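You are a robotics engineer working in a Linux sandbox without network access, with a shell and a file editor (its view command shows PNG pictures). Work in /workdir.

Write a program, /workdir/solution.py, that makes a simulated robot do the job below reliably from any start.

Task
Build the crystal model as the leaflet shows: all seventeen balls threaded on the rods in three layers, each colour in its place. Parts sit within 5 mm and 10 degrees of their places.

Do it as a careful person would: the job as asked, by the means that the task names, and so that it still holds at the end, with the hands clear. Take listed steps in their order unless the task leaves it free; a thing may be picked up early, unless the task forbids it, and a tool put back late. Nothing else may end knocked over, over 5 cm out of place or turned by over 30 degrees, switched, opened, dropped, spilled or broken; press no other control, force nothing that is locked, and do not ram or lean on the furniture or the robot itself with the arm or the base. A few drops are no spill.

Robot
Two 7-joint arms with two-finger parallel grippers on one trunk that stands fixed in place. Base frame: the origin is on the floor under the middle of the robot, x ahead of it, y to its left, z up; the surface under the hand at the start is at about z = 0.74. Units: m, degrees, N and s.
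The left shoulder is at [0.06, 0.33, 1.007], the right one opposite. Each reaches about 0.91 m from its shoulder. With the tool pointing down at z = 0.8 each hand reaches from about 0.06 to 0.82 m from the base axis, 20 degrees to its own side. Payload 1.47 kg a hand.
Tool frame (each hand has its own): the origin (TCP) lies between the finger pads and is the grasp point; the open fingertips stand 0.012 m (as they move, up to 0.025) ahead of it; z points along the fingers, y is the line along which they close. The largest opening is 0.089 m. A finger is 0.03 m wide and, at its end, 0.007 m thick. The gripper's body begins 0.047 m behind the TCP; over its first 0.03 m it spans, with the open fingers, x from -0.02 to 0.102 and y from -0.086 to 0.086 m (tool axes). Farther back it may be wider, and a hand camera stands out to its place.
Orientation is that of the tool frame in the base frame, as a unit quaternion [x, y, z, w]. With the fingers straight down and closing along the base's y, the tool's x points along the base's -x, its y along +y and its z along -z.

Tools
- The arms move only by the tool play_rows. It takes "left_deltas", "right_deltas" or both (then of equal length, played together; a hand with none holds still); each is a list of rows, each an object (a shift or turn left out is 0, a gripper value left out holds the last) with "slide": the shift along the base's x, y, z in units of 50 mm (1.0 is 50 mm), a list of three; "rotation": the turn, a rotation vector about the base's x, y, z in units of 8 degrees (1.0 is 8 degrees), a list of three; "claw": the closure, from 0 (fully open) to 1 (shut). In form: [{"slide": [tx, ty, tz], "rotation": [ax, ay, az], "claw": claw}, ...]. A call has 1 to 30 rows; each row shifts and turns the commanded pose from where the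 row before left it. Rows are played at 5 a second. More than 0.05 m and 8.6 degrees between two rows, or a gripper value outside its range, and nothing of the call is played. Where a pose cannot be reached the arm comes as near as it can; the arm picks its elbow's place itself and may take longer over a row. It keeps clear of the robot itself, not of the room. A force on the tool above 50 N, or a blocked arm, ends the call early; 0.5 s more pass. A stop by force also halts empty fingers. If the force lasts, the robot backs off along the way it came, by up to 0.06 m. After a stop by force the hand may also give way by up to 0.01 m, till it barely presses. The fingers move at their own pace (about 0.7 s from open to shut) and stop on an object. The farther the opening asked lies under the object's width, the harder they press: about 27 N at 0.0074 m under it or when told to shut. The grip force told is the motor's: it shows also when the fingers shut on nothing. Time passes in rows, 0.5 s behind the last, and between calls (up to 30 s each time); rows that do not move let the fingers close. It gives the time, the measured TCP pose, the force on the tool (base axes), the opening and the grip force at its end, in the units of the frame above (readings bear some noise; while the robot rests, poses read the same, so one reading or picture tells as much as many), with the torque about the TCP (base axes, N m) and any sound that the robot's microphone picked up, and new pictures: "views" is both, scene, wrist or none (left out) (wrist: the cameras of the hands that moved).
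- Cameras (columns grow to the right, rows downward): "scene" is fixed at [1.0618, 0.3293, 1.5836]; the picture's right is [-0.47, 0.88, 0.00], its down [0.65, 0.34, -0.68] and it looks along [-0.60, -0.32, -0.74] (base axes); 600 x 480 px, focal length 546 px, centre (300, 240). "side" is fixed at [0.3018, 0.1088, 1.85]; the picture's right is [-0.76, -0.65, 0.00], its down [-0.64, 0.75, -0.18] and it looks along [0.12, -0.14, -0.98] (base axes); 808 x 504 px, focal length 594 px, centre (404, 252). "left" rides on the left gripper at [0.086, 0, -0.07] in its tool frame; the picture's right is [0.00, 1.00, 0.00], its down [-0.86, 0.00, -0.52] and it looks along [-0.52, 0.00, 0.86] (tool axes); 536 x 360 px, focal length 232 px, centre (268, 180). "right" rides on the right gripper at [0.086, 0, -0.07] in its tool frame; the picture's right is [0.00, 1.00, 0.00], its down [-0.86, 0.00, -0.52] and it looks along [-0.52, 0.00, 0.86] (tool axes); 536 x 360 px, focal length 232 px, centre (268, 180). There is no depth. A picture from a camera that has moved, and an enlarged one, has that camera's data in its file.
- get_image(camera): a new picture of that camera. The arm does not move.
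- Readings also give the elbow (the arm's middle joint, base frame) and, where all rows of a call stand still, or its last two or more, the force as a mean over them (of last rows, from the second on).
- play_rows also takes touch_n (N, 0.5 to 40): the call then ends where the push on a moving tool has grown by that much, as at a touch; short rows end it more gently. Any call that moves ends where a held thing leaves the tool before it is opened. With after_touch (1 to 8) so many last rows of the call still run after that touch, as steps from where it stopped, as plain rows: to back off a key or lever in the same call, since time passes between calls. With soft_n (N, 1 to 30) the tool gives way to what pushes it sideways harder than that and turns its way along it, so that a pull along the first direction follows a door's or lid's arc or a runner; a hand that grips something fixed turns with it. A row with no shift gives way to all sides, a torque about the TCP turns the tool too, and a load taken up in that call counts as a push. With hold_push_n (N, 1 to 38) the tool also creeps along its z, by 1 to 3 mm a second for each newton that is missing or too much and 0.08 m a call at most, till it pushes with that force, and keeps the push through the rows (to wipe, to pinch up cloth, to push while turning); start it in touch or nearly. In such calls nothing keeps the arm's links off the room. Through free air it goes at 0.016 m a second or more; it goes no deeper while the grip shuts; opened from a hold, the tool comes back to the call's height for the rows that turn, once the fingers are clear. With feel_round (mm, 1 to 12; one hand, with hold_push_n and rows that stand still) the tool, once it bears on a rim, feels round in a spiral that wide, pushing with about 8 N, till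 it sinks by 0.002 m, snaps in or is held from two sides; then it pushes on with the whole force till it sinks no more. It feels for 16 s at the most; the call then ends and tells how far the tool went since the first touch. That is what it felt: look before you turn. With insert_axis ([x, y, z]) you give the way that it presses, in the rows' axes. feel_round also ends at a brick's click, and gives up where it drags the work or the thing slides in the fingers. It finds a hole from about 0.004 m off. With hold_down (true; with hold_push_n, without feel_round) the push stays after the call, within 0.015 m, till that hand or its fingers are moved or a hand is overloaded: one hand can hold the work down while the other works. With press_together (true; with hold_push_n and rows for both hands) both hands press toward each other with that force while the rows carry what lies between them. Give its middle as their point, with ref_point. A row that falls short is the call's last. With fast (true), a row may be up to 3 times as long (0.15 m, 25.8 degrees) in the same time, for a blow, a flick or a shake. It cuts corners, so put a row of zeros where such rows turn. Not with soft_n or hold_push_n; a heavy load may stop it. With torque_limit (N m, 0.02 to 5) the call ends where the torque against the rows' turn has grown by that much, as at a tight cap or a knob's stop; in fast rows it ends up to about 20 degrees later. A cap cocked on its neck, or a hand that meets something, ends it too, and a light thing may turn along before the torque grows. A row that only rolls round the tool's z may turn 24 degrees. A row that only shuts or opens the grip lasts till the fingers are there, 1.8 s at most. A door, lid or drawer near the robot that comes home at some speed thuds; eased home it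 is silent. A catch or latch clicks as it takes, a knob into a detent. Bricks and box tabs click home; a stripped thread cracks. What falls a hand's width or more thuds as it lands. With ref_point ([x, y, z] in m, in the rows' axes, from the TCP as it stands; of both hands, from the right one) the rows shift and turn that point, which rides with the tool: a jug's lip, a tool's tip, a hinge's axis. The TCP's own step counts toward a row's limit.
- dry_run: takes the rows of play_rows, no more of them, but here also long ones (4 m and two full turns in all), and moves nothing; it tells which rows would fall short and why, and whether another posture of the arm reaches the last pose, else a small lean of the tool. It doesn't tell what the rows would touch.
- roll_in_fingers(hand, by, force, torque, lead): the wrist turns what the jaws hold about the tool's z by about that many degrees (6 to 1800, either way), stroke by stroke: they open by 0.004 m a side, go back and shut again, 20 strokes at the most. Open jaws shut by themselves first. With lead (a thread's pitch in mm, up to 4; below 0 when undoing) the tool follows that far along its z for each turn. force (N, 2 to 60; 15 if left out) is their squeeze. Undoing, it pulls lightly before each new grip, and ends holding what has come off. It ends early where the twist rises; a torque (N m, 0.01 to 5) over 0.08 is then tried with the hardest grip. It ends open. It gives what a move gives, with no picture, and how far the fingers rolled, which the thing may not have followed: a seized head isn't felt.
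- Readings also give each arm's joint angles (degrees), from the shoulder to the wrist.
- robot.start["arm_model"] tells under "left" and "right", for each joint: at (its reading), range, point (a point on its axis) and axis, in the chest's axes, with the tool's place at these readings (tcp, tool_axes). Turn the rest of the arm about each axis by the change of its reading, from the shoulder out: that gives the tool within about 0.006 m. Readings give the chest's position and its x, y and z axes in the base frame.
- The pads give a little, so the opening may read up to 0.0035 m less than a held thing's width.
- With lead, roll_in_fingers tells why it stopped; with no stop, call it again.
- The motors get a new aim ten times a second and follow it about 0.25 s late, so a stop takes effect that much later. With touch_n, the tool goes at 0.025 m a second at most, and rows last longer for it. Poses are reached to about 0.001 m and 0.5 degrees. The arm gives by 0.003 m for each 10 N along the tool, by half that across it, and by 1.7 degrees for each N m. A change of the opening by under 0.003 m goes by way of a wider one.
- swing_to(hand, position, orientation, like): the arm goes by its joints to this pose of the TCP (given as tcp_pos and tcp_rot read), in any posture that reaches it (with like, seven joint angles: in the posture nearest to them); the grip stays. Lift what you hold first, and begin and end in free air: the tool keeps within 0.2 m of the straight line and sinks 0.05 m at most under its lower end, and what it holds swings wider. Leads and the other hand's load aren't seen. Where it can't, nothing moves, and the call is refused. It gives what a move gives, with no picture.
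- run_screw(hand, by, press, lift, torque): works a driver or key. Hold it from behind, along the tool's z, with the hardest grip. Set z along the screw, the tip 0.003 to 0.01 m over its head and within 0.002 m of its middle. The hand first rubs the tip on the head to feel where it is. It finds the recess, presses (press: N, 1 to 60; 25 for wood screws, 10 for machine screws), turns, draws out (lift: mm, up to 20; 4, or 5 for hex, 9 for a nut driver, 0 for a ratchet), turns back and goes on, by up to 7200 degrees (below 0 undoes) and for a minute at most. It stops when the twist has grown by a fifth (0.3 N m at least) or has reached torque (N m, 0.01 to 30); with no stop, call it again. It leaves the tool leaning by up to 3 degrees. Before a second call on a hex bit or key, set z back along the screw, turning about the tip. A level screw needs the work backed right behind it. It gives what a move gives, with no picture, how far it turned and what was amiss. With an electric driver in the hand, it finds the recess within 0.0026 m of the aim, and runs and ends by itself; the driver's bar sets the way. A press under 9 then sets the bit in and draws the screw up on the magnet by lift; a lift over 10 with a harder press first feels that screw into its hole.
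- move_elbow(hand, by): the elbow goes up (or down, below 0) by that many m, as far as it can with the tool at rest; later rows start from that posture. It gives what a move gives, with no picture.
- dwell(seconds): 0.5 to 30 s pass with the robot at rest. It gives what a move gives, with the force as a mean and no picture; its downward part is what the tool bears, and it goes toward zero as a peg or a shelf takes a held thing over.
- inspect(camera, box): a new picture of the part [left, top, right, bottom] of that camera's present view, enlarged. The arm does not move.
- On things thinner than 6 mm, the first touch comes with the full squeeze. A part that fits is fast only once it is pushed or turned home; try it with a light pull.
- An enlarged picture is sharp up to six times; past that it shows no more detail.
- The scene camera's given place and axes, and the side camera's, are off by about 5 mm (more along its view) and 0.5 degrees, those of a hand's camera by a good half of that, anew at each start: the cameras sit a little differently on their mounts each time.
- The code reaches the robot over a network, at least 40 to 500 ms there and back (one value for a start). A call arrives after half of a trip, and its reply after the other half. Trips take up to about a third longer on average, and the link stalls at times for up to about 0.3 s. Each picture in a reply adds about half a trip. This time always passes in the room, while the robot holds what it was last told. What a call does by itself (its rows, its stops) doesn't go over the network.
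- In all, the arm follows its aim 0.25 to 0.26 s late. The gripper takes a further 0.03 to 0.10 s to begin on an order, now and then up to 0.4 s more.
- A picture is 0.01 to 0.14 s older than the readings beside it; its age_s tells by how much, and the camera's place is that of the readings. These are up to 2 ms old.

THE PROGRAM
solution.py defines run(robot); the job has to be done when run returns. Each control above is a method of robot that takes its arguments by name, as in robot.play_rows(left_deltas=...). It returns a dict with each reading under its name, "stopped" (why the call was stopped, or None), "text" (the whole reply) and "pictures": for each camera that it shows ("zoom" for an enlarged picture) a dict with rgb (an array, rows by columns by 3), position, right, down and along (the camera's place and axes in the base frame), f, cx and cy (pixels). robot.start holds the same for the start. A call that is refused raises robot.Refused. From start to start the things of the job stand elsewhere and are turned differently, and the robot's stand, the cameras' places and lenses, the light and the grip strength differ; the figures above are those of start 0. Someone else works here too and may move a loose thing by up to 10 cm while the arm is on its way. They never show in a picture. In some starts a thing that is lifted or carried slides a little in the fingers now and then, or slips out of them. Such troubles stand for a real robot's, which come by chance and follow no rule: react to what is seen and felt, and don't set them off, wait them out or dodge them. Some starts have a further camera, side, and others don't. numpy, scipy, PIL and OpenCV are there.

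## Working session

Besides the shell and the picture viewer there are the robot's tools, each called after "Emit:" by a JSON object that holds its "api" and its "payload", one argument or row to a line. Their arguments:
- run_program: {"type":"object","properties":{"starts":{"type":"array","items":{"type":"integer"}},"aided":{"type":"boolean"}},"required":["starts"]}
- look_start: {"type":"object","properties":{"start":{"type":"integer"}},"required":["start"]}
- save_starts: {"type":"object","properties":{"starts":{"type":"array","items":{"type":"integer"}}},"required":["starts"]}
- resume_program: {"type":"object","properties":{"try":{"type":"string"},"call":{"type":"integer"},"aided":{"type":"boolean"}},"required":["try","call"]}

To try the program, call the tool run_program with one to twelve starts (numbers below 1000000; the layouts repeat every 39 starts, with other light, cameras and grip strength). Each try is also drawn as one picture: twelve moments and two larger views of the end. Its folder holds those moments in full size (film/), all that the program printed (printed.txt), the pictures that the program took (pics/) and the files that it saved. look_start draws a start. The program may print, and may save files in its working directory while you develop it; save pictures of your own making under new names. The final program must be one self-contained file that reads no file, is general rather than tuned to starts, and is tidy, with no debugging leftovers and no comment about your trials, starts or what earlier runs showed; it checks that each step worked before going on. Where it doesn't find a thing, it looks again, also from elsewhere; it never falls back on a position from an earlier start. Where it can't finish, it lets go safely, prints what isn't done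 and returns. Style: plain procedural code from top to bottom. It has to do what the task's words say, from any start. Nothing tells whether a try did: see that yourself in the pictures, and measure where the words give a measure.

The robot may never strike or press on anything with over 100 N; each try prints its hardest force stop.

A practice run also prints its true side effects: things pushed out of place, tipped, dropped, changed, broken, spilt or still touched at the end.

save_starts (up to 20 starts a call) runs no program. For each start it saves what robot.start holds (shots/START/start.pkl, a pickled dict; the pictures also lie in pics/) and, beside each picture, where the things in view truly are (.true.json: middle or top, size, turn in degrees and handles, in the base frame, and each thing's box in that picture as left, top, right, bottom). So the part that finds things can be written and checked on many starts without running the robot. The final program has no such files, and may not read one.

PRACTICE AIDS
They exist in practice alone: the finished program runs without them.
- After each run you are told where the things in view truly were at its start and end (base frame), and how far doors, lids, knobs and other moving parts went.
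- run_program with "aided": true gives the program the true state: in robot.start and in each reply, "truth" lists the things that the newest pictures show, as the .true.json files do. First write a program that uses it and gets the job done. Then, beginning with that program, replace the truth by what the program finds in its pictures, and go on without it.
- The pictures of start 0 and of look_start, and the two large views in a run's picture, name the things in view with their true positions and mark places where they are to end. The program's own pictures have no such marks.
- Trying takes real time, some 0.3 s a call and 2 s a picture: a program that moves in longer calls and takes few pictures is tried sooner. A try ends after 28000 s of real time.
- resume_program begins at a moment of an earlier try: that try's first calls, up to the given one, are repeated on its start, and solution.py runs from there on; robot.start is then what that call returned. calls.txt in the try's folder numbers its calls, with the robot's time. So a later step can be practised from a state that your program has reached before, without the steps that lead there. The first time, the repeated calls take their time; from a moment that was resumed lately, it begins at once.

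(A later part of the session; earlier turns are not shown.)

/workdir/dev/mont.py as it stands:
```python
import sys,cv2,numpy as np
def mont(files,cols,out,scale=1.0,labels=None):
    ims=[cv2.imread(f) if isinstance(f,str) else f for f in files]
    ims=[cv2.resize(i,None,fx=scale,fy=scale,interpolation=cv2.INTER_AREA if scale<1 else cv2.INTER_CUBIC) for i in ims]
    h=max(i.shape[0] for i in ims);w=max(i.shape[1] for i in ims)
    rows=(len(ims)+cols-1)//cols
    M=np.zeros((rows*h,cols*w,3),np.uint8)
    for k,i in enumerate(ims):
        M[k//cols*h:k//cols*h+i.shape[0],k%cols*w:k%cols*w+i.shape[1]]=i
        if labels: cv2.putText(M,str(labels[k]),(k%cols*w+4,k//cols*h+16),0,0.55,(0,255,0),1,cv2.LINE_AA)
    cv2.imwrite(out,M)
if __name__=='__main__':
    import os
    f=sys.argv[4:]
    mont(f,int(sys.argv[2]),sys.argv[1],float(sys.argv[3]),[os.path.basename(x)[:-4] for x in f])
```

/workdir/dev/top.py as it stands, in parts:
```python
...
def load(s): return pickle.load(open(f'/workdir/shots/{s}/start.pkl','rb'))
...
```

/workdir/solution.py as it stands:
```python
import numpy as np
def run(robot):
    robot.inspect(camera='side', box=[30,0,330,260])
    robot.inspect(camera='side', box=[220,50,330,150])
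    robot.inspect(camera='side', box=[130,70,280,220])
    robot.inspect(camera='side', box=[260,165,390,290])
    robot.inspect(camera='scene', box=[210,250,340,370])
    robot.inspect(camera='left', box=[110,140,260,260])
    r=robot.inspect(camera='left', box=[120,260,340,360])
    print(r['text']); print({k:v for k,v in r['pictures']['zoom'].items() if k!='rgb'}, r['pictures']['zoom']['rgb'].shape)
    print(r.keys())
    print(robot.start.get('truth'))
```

View /workdir/tmp/t0.png

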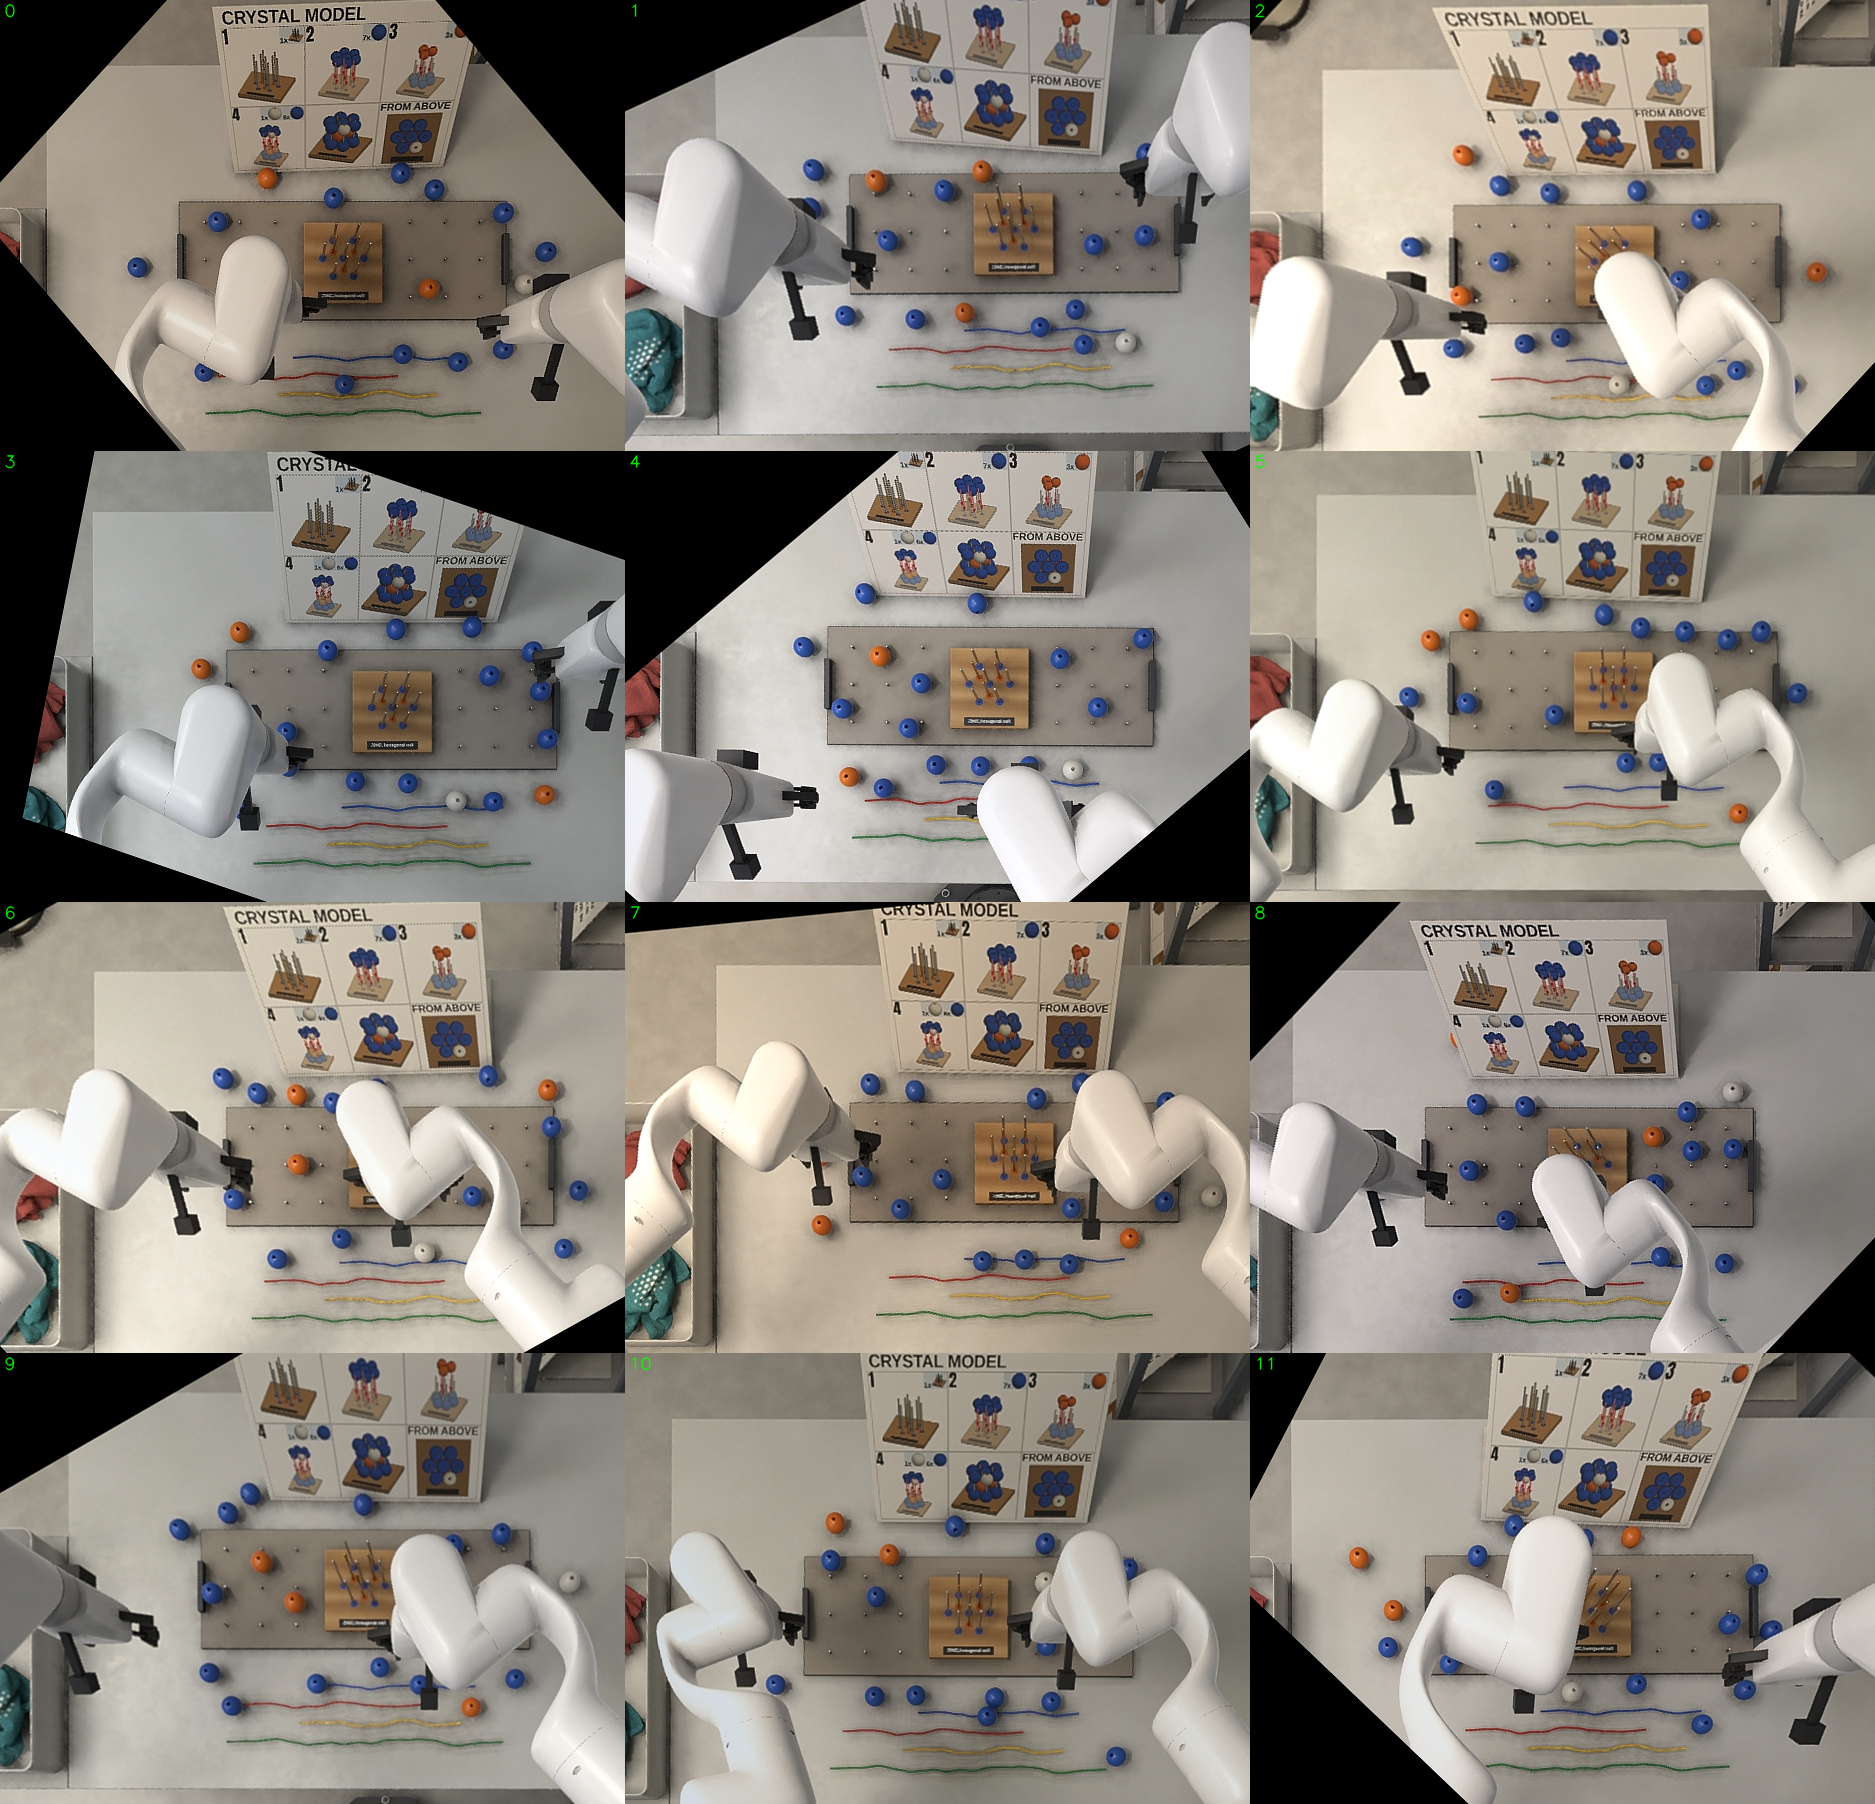

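View /workdir/tmp/t12.png

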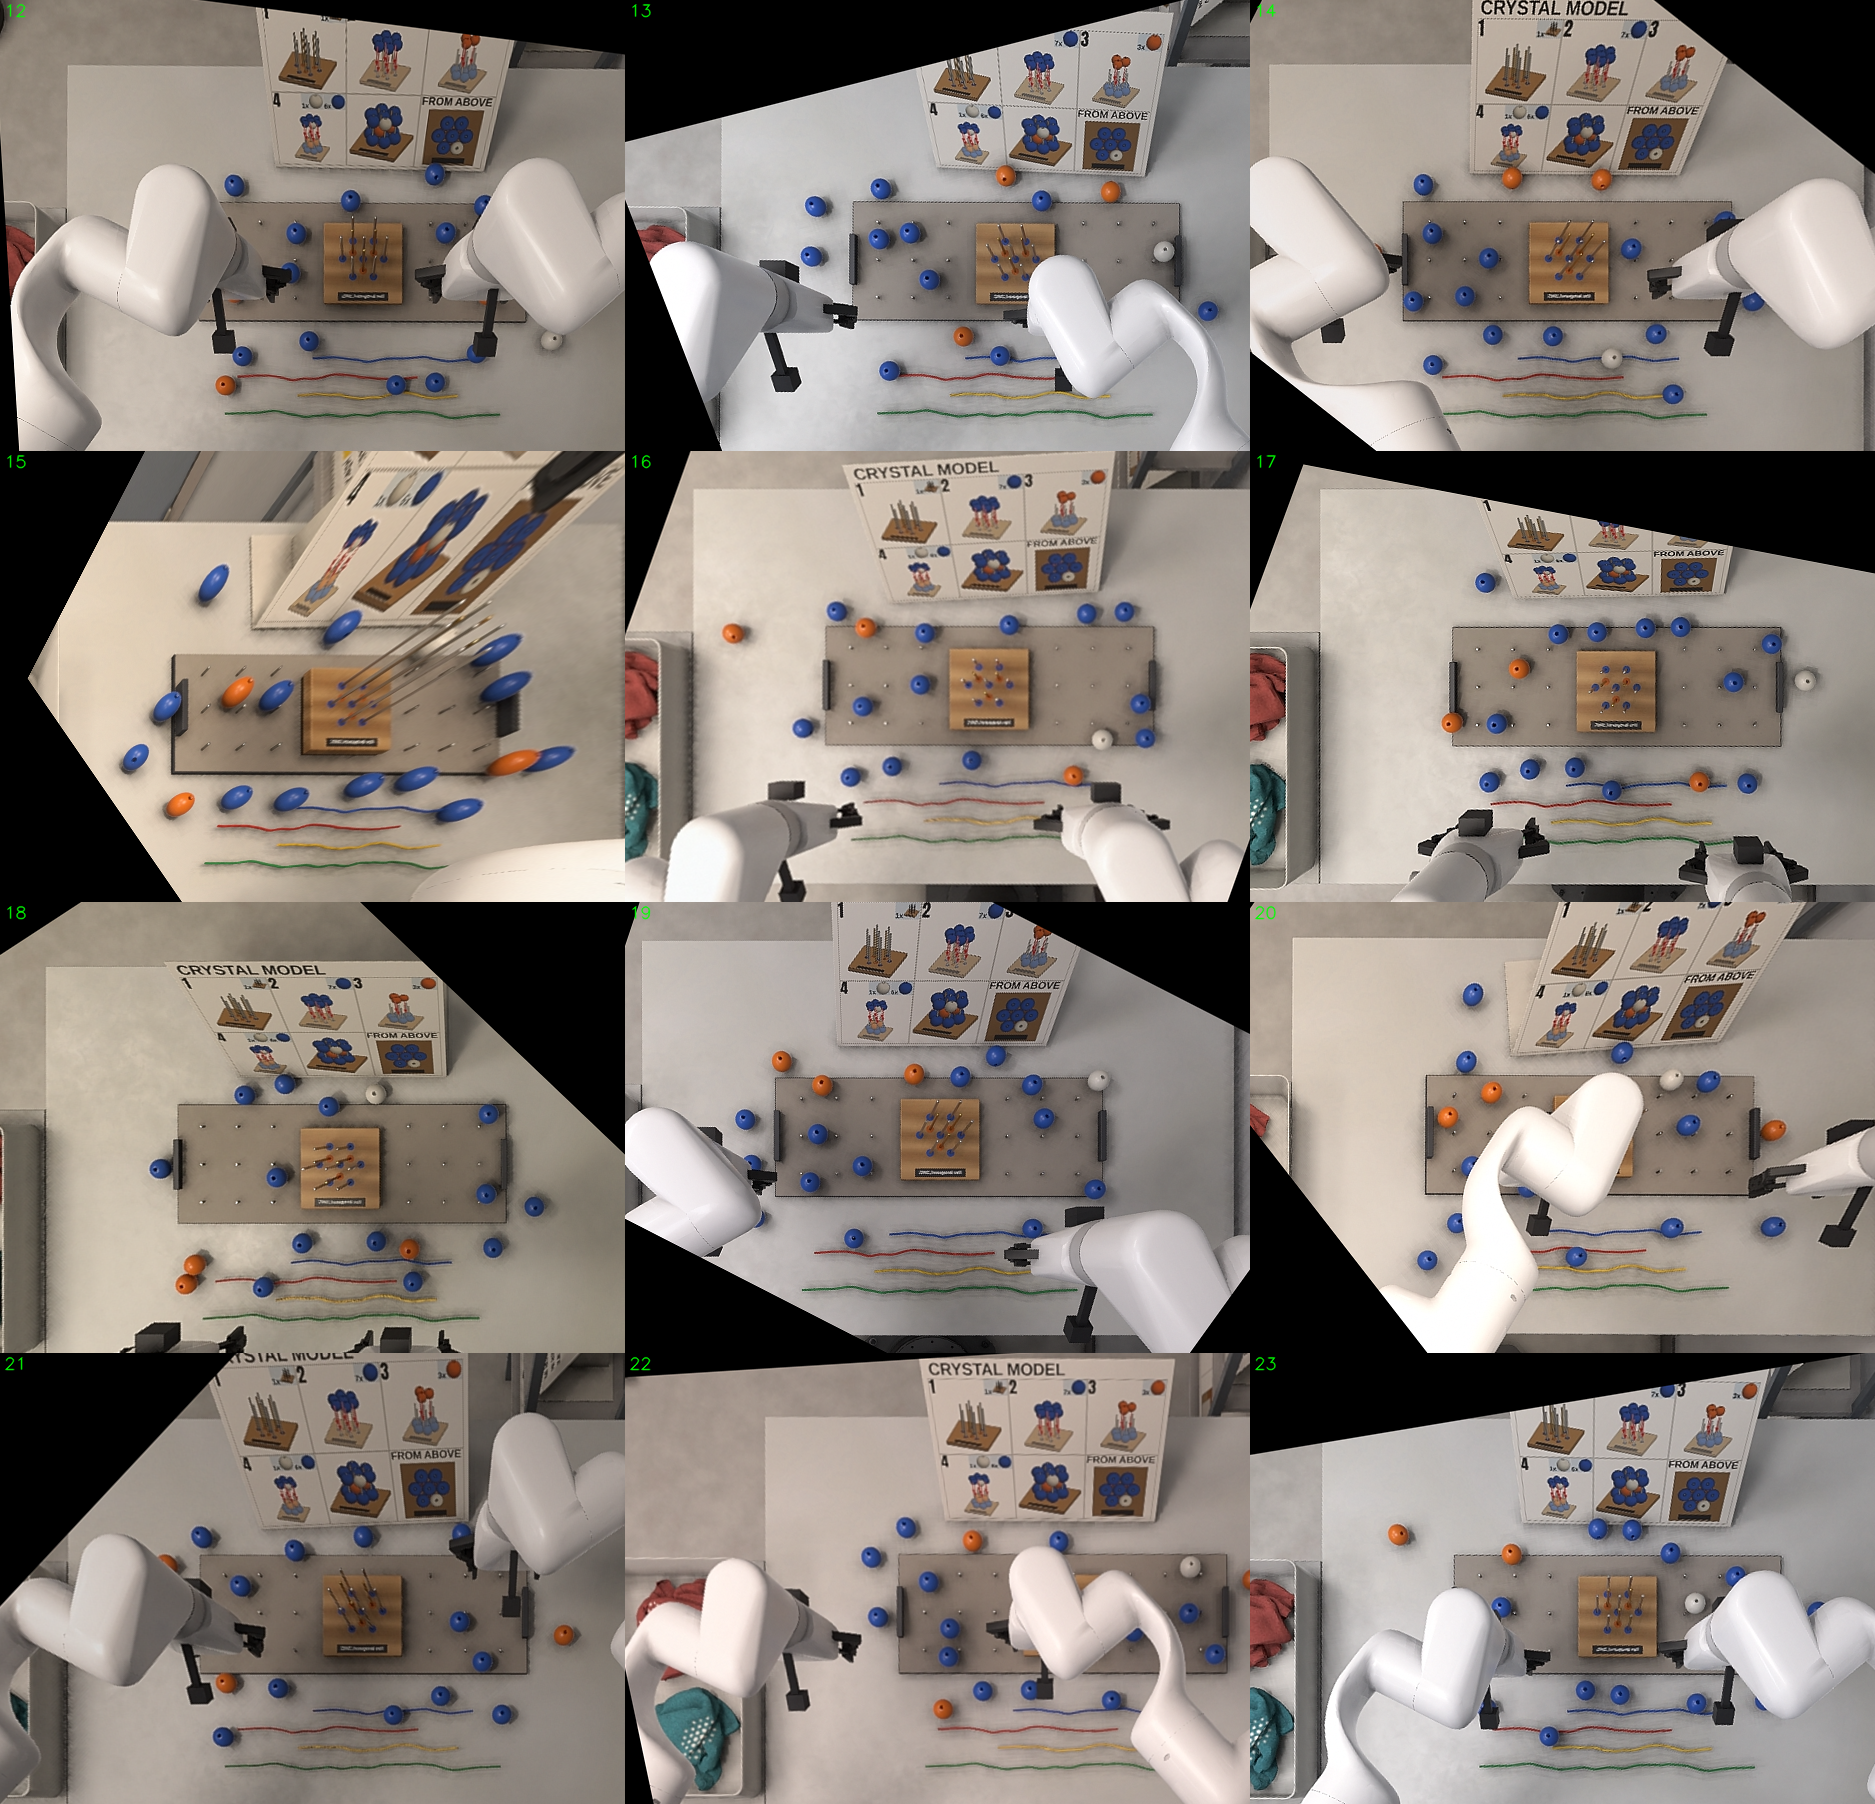

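View /workdir/tmp/t24.png

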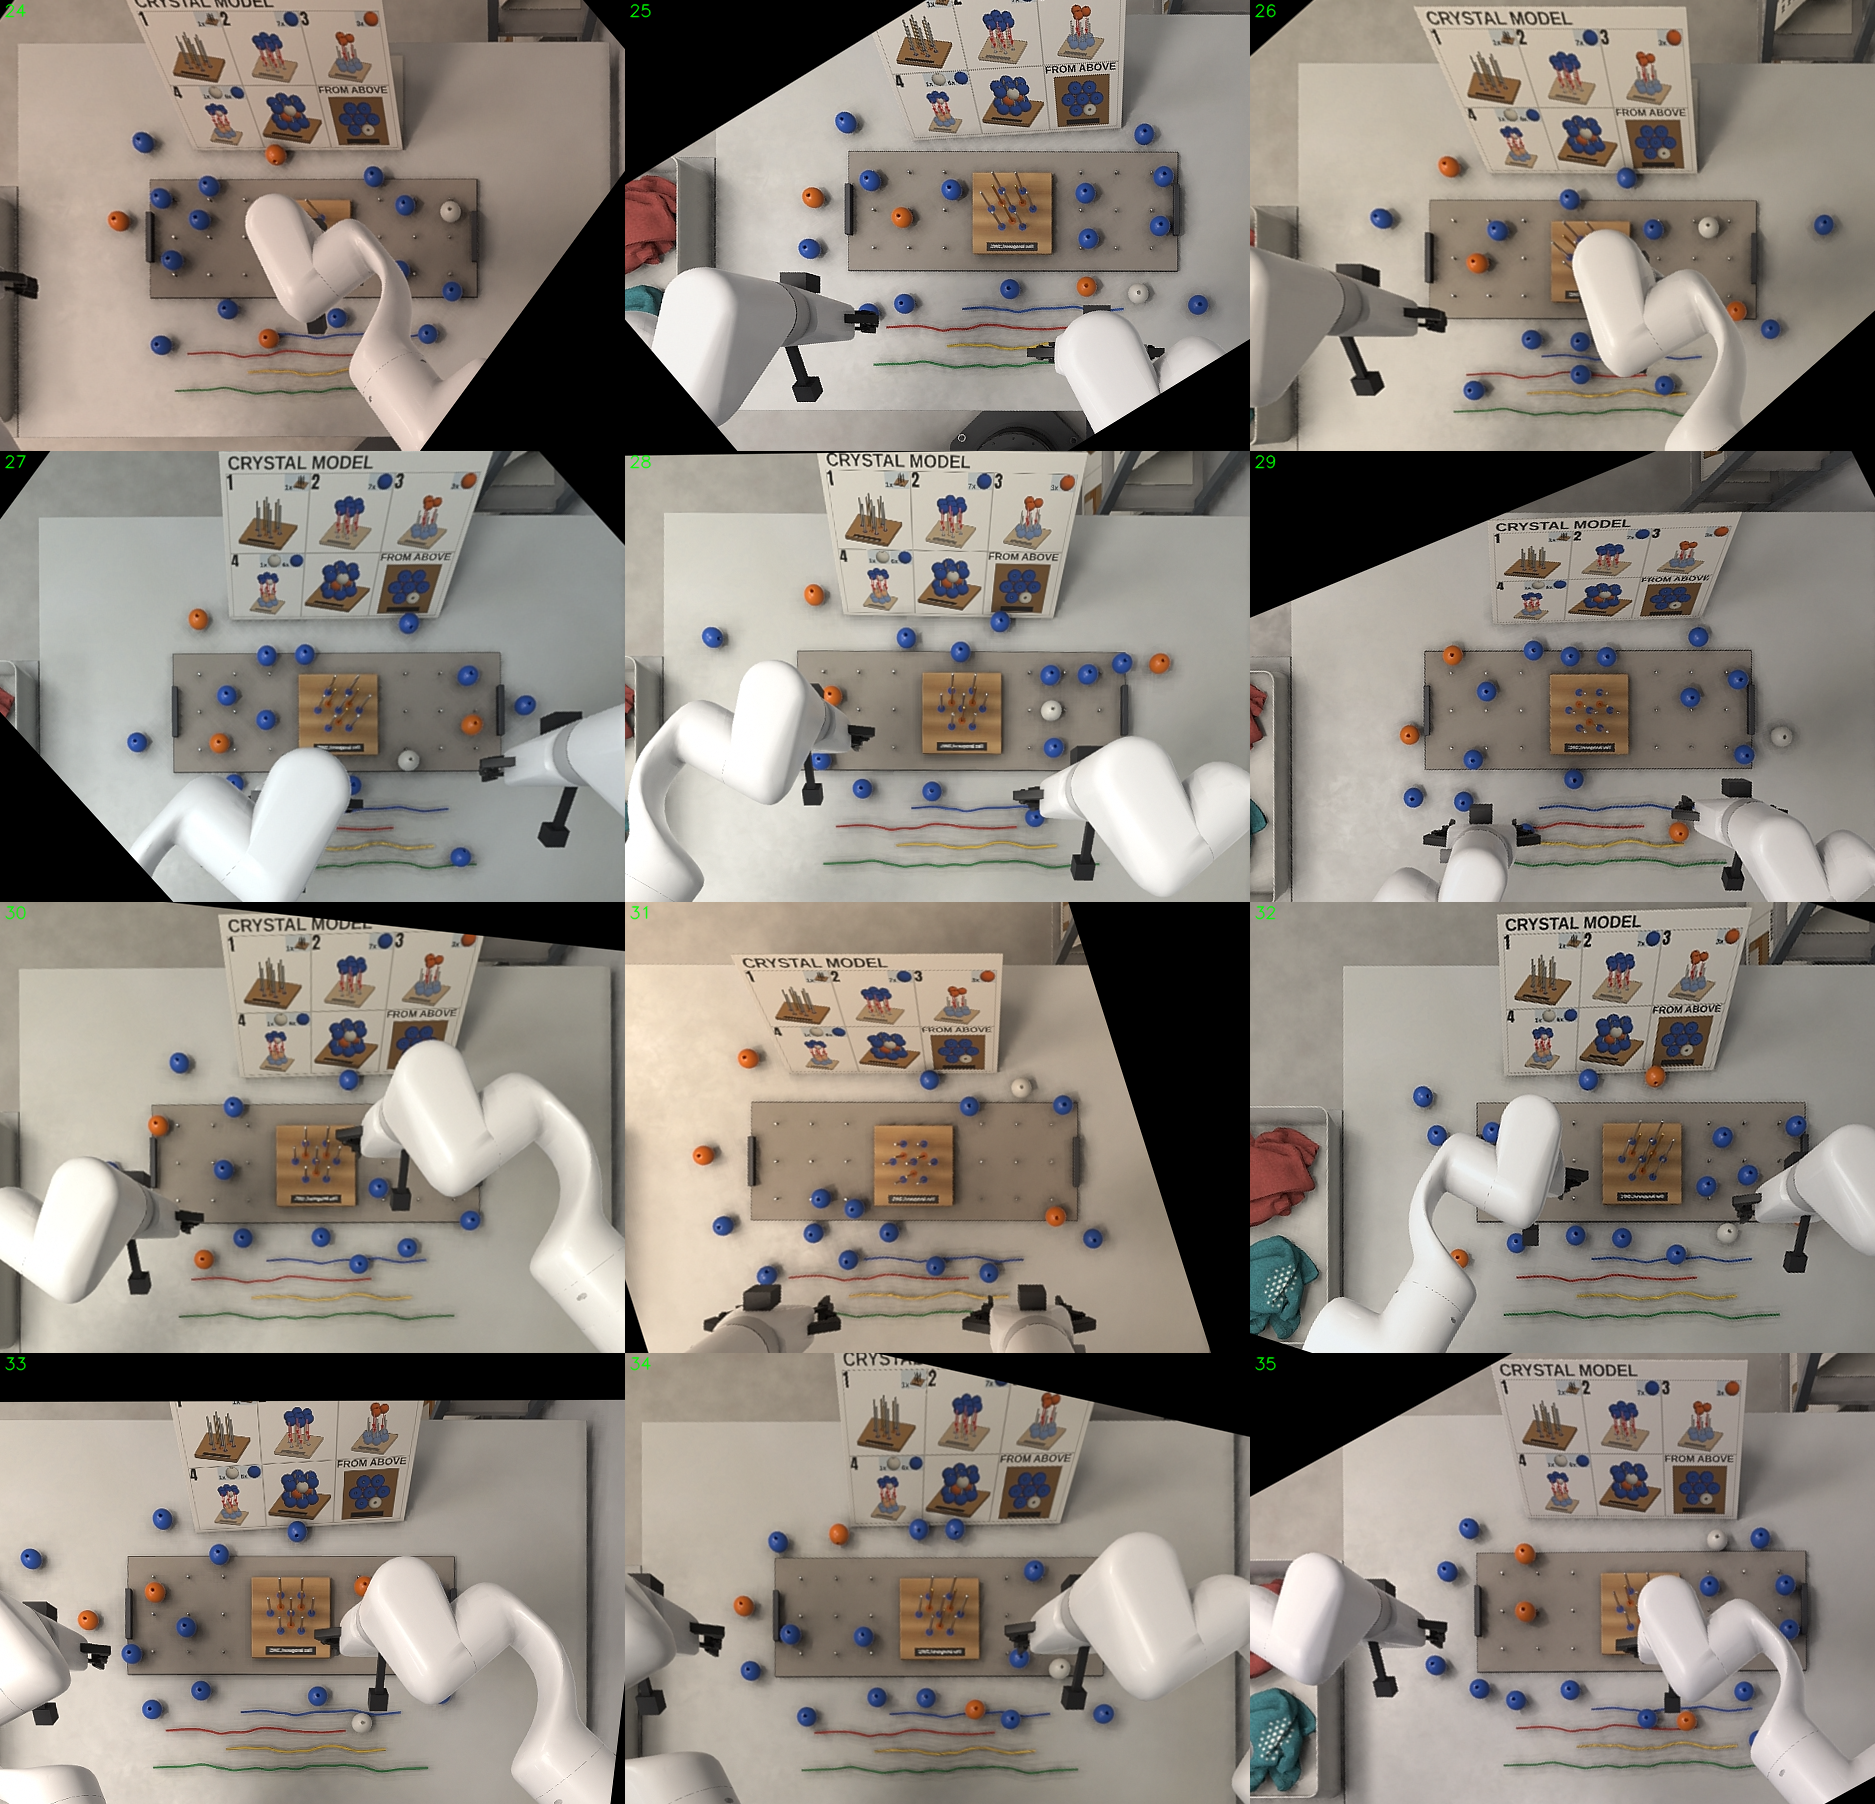

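```bash
cd /workdir; cat > dev/base.py <<'E'
import numpy as np, pickle
from scipy.spatial.transform import Rotation as Rot
DOWN=Rot.from_quat([0,1,0,0])
S={}
def upd(r):
    if 'left_tcp_pos' in r: S.update(r)
    return r
def pose(h): return np.array(S[h+'_tcp_pos']),Rot.from_quat(S[h+'_tcp_rot'])
def ori(yaw,tilt=0,roll=0): return Rot.from_euler('z',yaw,degrees=True)*DOWN*Rot.from_euler('YX',[tilt,roll],degrees=True)
def go(robot,h,p,R=None,claw=None,step=0.04,**kw):
    p0,R0=pose(h)
    if R is None: R=R0
    d=np.array(p)-p0; w=(R*R0.inv()).as_rotvec(degrees=True)
    n=int(max(1,np.ceil(np.linalg.norm(d)/step),np.ceil(np.linalg.norm(w)/8)))
    rows=[{'slide':list(d/n/0.05),'rotation':list(w/n/8)} for i in range(n)]
    if claw is not None: rows[0]['claw']=claw
    for i in range(0,n,30):
        r=upd(robot.play_rows(**{h+'_deltas':rows[i:i+30]},**kw))
    p1,R1=pose(h)
    print(h,'go',np.round(p,4),'err mm',np.round((p1-p)*1000,1),'deg',np.round((R1*R.inv()).as_rotvec(degrees=True),2),r['stopped'],S[h+'_joint angles'],'t',S['time'],'w',S[h+'_gripper_width'])
    return r
def claw(robot,h,c):
    r=upd(robot.play_rows(**{h+'_deltas':[{'claw':c}]}))
    print('claw',c,S[h+'_gripper_width'],S[h+'_grasp_force'],S['time'])
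    return r
def proj(p,P):
    d=np.asarray(P,float)-p['position']
    z=d@p['along']
    return np.stack([p['cx']+p['f']*(d@p['right'])/z,p['cy']+p['f']*(d@p['down'])/z],-1)
LOG=[]
def snap(robot,cam,box=None,tag=''):
    if box is None:
        r=robot.get_image(camera=cam); p=r['pictures'][cam]
    else:
        r=robot.inspect(camera=cam,box=[int(b) for b in box]); p=r['pictures']['zoom']
    LOG.append(dict(tag=tag,cam=cam,pic=p,S={k:v for k,v in S.items() if k not in('pictures','arm_model')},truth=r.get('truth')))
    return p
def campose(h):
    p,R=pose(h); M=R.as_matrix()
    return dict(position=p+M@[0.086,0,-0.07],right=M@[0,1,0],down=M@[-0.8563,0,-0.5165],along=M@[-0.5165,0,0.8563],f=231.6,cx=268,cy=180)
def around(c,P,rad,W=536,H=360):
    uv=proj(c,P); r=rad*c['f']/((np.array(P)-c['position'])@c['along'])
    return [max(0,uv[0]-r*W/H),max(0,uv[1]-r),min(W,uv[0]+r*W/H),min(H,uv[1]+r)]
def save(name='log.pkl'): pickle.dump(LOG,open(name,'wb'))
E
cat dev/base.py > solution.py; cat >> solution.py <<'E'
def run(robot):
    upd(robot.start)
    side=robot.start['pictures']['side']
    print(robot.dry_run(left_deltas=[{'slide':[8,0,0]},{'slide':[4,0,0]},{'rotation':[0,0,-10]}]))
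    r=go(robot,'left',[0.35,0.40,1.05],ori(30)); print(r['text'])
    # rods from the right hand
    C=np.array([0.582,0.014,0.80])
    for yaw,tilt,dist in [(0,0,0.2),(-90,0,0.2),(-180,0,0.2),(-90,30,0.22),(-30,30,0.22),(-30,-20,0.24)]:
        R=ori(yaw,tilt); M=R.as_matrix()
        cam=C-(M@[-0.25,0,0.968])*(dist+0.06)
        go(robot,'right',cam-M@[0.086,0,-0.07],R)
        snap(robot,'right',tag='rods_full')
        snap(robot,'right',around(campose('right'),C,0.08),tag='rods')
    # gripper seen by the side camera
    P=np.array([0.5,-0.15,1.1])
    v=side['position']-P; v/=np.linalg.norm(v)
    z=np.array([1.0,0.3,0]); z-=v*(z@v); z/=np.linalg.norm(z)
    for name,x in [('x',-v),('y',np.cross(v,z))]:
        R=Rot.from_matrix(np.stack([x,np.cross(z,x),z],1))
        try:
            r=upd(robot.swing_to(hand='right',position=list(P),orientation=list(R.as_quat()))); print(r['text'])
        except robot.Refused as e: print('refused',e); continue
        for c in [0,0.38,0.55]:
            claw(robot,'right',c)
            snap(robot,'side',around(side,P-z*0.08,0.14,808,504),tag='grip'+name)
            if c>0.5: snap(robot,'side',around(side,P-z*0.01,0.05,808,504),tag='gripz'+name)
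    save()
E
```

```text
(no output)
```

Emit:
{"api": "run_program", "payload": {
  "starts": [0]
}}

```text
start 0: the program ran to its end; ended at 40 s after 36 calls; force stops 0; side effects: none; picture: runs/005_start0/film.png
truly, at the start (base frame, m): blue ball middle [0.331, 0.018, 0.759], turned 98.0 degrees; blue ball middle [0.652, 0.268, 0.767], turned -55.0 degrees; blue ball middle [0.717, -0.162, 0.759], turned -174.0 degrees; blue ball middle [0.698, 0.039, 0.767], turned 119.0 degrees; blue ball middle [0.356, 0.296, 0.759], turned 49.0 degrees; blue ball middle [0.668, -0.296, 0.767], turned 17.0 degrees; blue ball middle [0.75, -0.095, 0.76], turned 165.0 degrees; orange ball middle [0.519, -0.149, 0.767], turned 69.0 degrees; orange ball middle [0.74, 0.17, 0.76], turned -159.0 degrees; orange ball middle [0.476, 0.172, 0.767], turned -126.0 degrees; blue ball middle [0.593, -0.383, 0.759], turned 43.0 degrees; blue ball middle [0.375, -0.208, 0.759], turned -119.0 degrees; blue ball middle [0.399, -0.298, 0.759], turned -72.0 degrees; blue ball middle [0.564, 0.429, 0.759], turned 52.0 degrees; blue ball middle [0.55, 0.186, 0.767], turned -64.0 degrees; blue ball middle [0.39, -0.099, 0.759], turned -128.0 degrees
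truly, at the end (base frame, m): blue ball middle [0.331, 0.018, 0.759], turned 98.0 degrees; blue ball middle [0.652, 0.268, 0.767], turned -55.0 degrees; blue ball middle [0.717, -0.162, 0.759], turned -174.0 degrees; blue ball middle [0.698, 0.039, 0.767], turned 119.0 degrees; blue ball middle [0.356, 0.296, 0.759], turned 49.0 degrees; blue ball middle [0.668, -0.296, 0.767], turned 17.0 degrees; blue ball middle [0.75, -0.095, 0.76], turned 165.0 degrees; orange ball middle [0.519, -0.149, 0.767], turned 69.0 degrees; orange ball middle [0.74, 0.17, 0.76], turned -159.0 degrees; orange ball middle [0.476, 0.172, 0.767], turned -126.0 degrees; blue ball middle [0.593, -0.383, 0.759], turned 43.0 degrees; blue ball middle [0.375, -0.208, 0.759], turned -119.0 degrees; blue ball middle [0.399, -0.298, 0.759], turned -72.0 degrees; blue ball middle [0.564, 0.429, 0.759], turned 52.0 degrees; blue ball middle [0.55, 0.186, 0.767], turned -64.0 degrees; blue ball middle [0.39, -0.099, 0.759], turned -128.0 degrees
 0.0, 1.0]]
right go [0.603  0.014  0.9817] err mm [-1.9  2.9  0. ] deg [-0.11  0.    0.  ] None [60.9, 46.1, -52.0, 61.9, 34.6, 86.4, -163.3] t 5.5 w 0.0887
right go [ 0.582  -0.007   0.9817] err mm [ 0.7 -3.7 -0.1] deg [ 0.16 -0.32 -0.32] None [72.7, 46.2, -68.0, 74.4, 42.2, 85.5, -80.6] t 9.3 w 0.0887
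right go [0.561  0.014  0.9817] err mm [0.9 0.  0.7] deg [0.34 0.23 0.11] None [78.9, 54.5, -80.9, 73.9, 53.8, 92.4, 7.1] t 12.9 w 0.0887
right go [ 0.582  -0.1004  0.9661] err mm [ 0.1  2.7 -1.1] deg [ 0.25 -0.34  0.33] None [69.9, 30.7, -69.3, 102.1, 61.7, 75.9, -108.2] t 16.7 w 0.0887
right go [ 0.6811 -0.0432  0.9661] err mm [-29.2 -18.8  -1.6] deg [ -0.26  -0.22 -19.14] None [20.5, 66.2, -41.3, 20.7, 64.1, 113.0, -116.8] t 19.3 w 0.0887
right go [0.5257 0.0465 1.0109] err mm [-0.3 -1.1  0.1] deg [-0.07  0.35  0.19] None [98.7, 44.0, -77.4, 86.8, 27.1, 71.4, -126.8] t 22.1 w 0.0887
time: 28.2
left_tcp_pos: [0.3536, 0.3979, 1.0471]
left_tcp_rot: [-0.259, 0.966, -0.001, 0.001]
left_ft_force: [0.1, 0.7, -0.4]
left_moment: [-0.01, 0.01, 0.01]
left_gripper_width: 0.0887
left_grasp_force: 0.1
left_joint angles: [20.4, -39.5, -24.2, 134.6, -15.1, 82.5, -146.7]
left_elbow: [-0.0725, 0.4001, 1.2643]
right_tcp_pos: [0.5, -0.1504, 1.1]
right_tcp_rot: [-0.237, 0.616, -0.017, 0.751]
right_ft_force: [0.4, -1.3, -0.5]
right_moment: [0.02, -0.02, -0.01]
right_gripper_width: 0.0887
right_grasp_force: 0.0
right_joint angles: [43.0, -31.6, -19.8, 157.0, -173.4, 45.5, -38.0]
right_elbow: [-0.0099, -0.4193, 1.284]
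chest position: [-0.0002, 0.0, 1.0071]
chest axes: [[1.0, 0.0, 0.0], [0.0, 1.0, 0.0], [0.0, 0.0, 1.0]]
claw 0 0.0887 0.0 29.2
claw 0.38 0.0549 0.1 30.6
claw 0.55 0.0399 0.1 32.0
time: 35.0
left_tcp_pos: [0.3536, 0.3979, 1.0471]
left_tcp_rot: [-0.26, 0.966, -0.001, 0.001]
left_ft_force: [-0.1, 0.3, -0.4]
left_moment: [0.01, 0.0, 0.01]
left_gripper_width: 0.0887
left_grasp_force: 0.1
left_joint angles: [20.4, -39.5, -24.2, 134.6, -15.1, 82.5, -146.7]
left_elbow: [-0.0725, 0.4001, 1.2643]
right_tcp_pos: [0.4999, -0.1503, 1.1005]
right_tcp_rot: [0.27, 0.602, 0.519, 0.544]
right_ft_force: [0.3, 0.0, 0.4]
right_moment: [0.02, -0.02, -0.03]
right_gripper_width: 0.0399
right_grasp_force: 0.1
right_joint angles: [64.1, -39.0, -41.1, 157.5, -171.5, 47.6, 36.3]
right_elbow: [0.0223, -0.4842, 1.2599]
chest position: [-0.0002, 0.0, 1.0071]
chest axes: [[1.0, 0.0, 0.0], [0.0, 1.0, 0.0], [0.0, 0.0, 1.0]]
claw 0 0.0888 0.0 36.3
claw 0.38 0.055 0.1 38.0
claw 0.55 0.0401 0.0 39.4
```

```bash
cd /workdir; ls runs/005_start0 runs/005_start0/pics | tr '\n' ' '; head -c 900 runs/005_start0/printed.txt; python3 - <<'E'
import pickle,sys,glob
sys.path.insert(0,'dev')
from mont import mont
L=pickle.load(open(glob.glob('runs/005_start0/**/log.pkl',recursive=True)[0],'rb'))
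mont([l['pic']['rgb'][...,::-1].copy() for l in L if l['tag'].startswith('rods')],4,'tmp/a.png',0.9)
mont([l['pic']['rgb'][...,::-1].copy() for l in L if l['tag'].startswith('grip')],2,'tmp/b.png',0.9)
E
```

```text
runs/005_start0: calls.txt film film.png log.pkl pics printed.txt solution.py  runs/005_start0/pics: 000_left.json 000_left.png 000_right.json 000_right.png 000_scene.json 000_scene.png 000_side.json 000_side.png 005_right.json 005_right.png 006_zoom.json 006_zoom.png 008_right.json 008_right.png 009_zoom.json 009_zoom.png 012_right.json 012_right.png 013_zoom.json 013_zoom.png 015_right.json 015_right.png 016_zoom.json 016_zoom.png 019_right.json 019_right.png 020_zoom.json 020_zoom.png 022_right.json 022_right.png 023_zoom.json 023_zoom.png 027_zoom.json 027_zoom.png 029_zoom.json 029_zoom.png 031_zoom.json 031_zoom.png 032_zoom.json 032_zoom.png 036_zoom.json 036_zoom.png 038_zoom.json 038_zoom.png 040_zoom.json 040_zoom.png 041_zoom.json 041_zoom.png {'stopped': None, 'text': 'left hand would fall short: row 1, 2, 3 (row 1: the arm is stretched; short by 0.125 m and 0.0 degrees; no clear posture reaches the last pose from here)', 'left hand would fall short': 'row 1, 2, 3 (row 1: the arm is stretched; short by 0.125 m and 0.0 degrees; no clear posture reaches the last pose from here)', 'pictures': {}}
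left go [0.35 0.4  1.05] err mm [ 2.7 -1.6 -2.5] deg [-0.08 -0.14  0.13] None [20.3, -39.7, -24.2, 134.6, -15.2, 82.6, -146.8] t 3.0 w 0.0887
time: 3.0
left_tcp_pos: [0.3527, 0.3984, 1.0475]
left_tcp_rot: [-0.26, 0.966, -0.001, 0.001]
left_ft_force: [0.7, 0.3, -0.4]
left_moment: [-0.06, -0.02, 0.0]
left_gripper_width: 0.0887
left_grasp_force: 0.0
left_joint angles: [20.3, -39.7, -24.2, 134.6, -15.2, 82.6, -146.8]
left_elbow: [-0.0725, 0.4001, 1.2643]
right_tcp_pos: [0.4064, -0.2213, 1.0316]
right_tcp_rot: [0.0, 1.0, 0.0, 0.001]
right_ft
```

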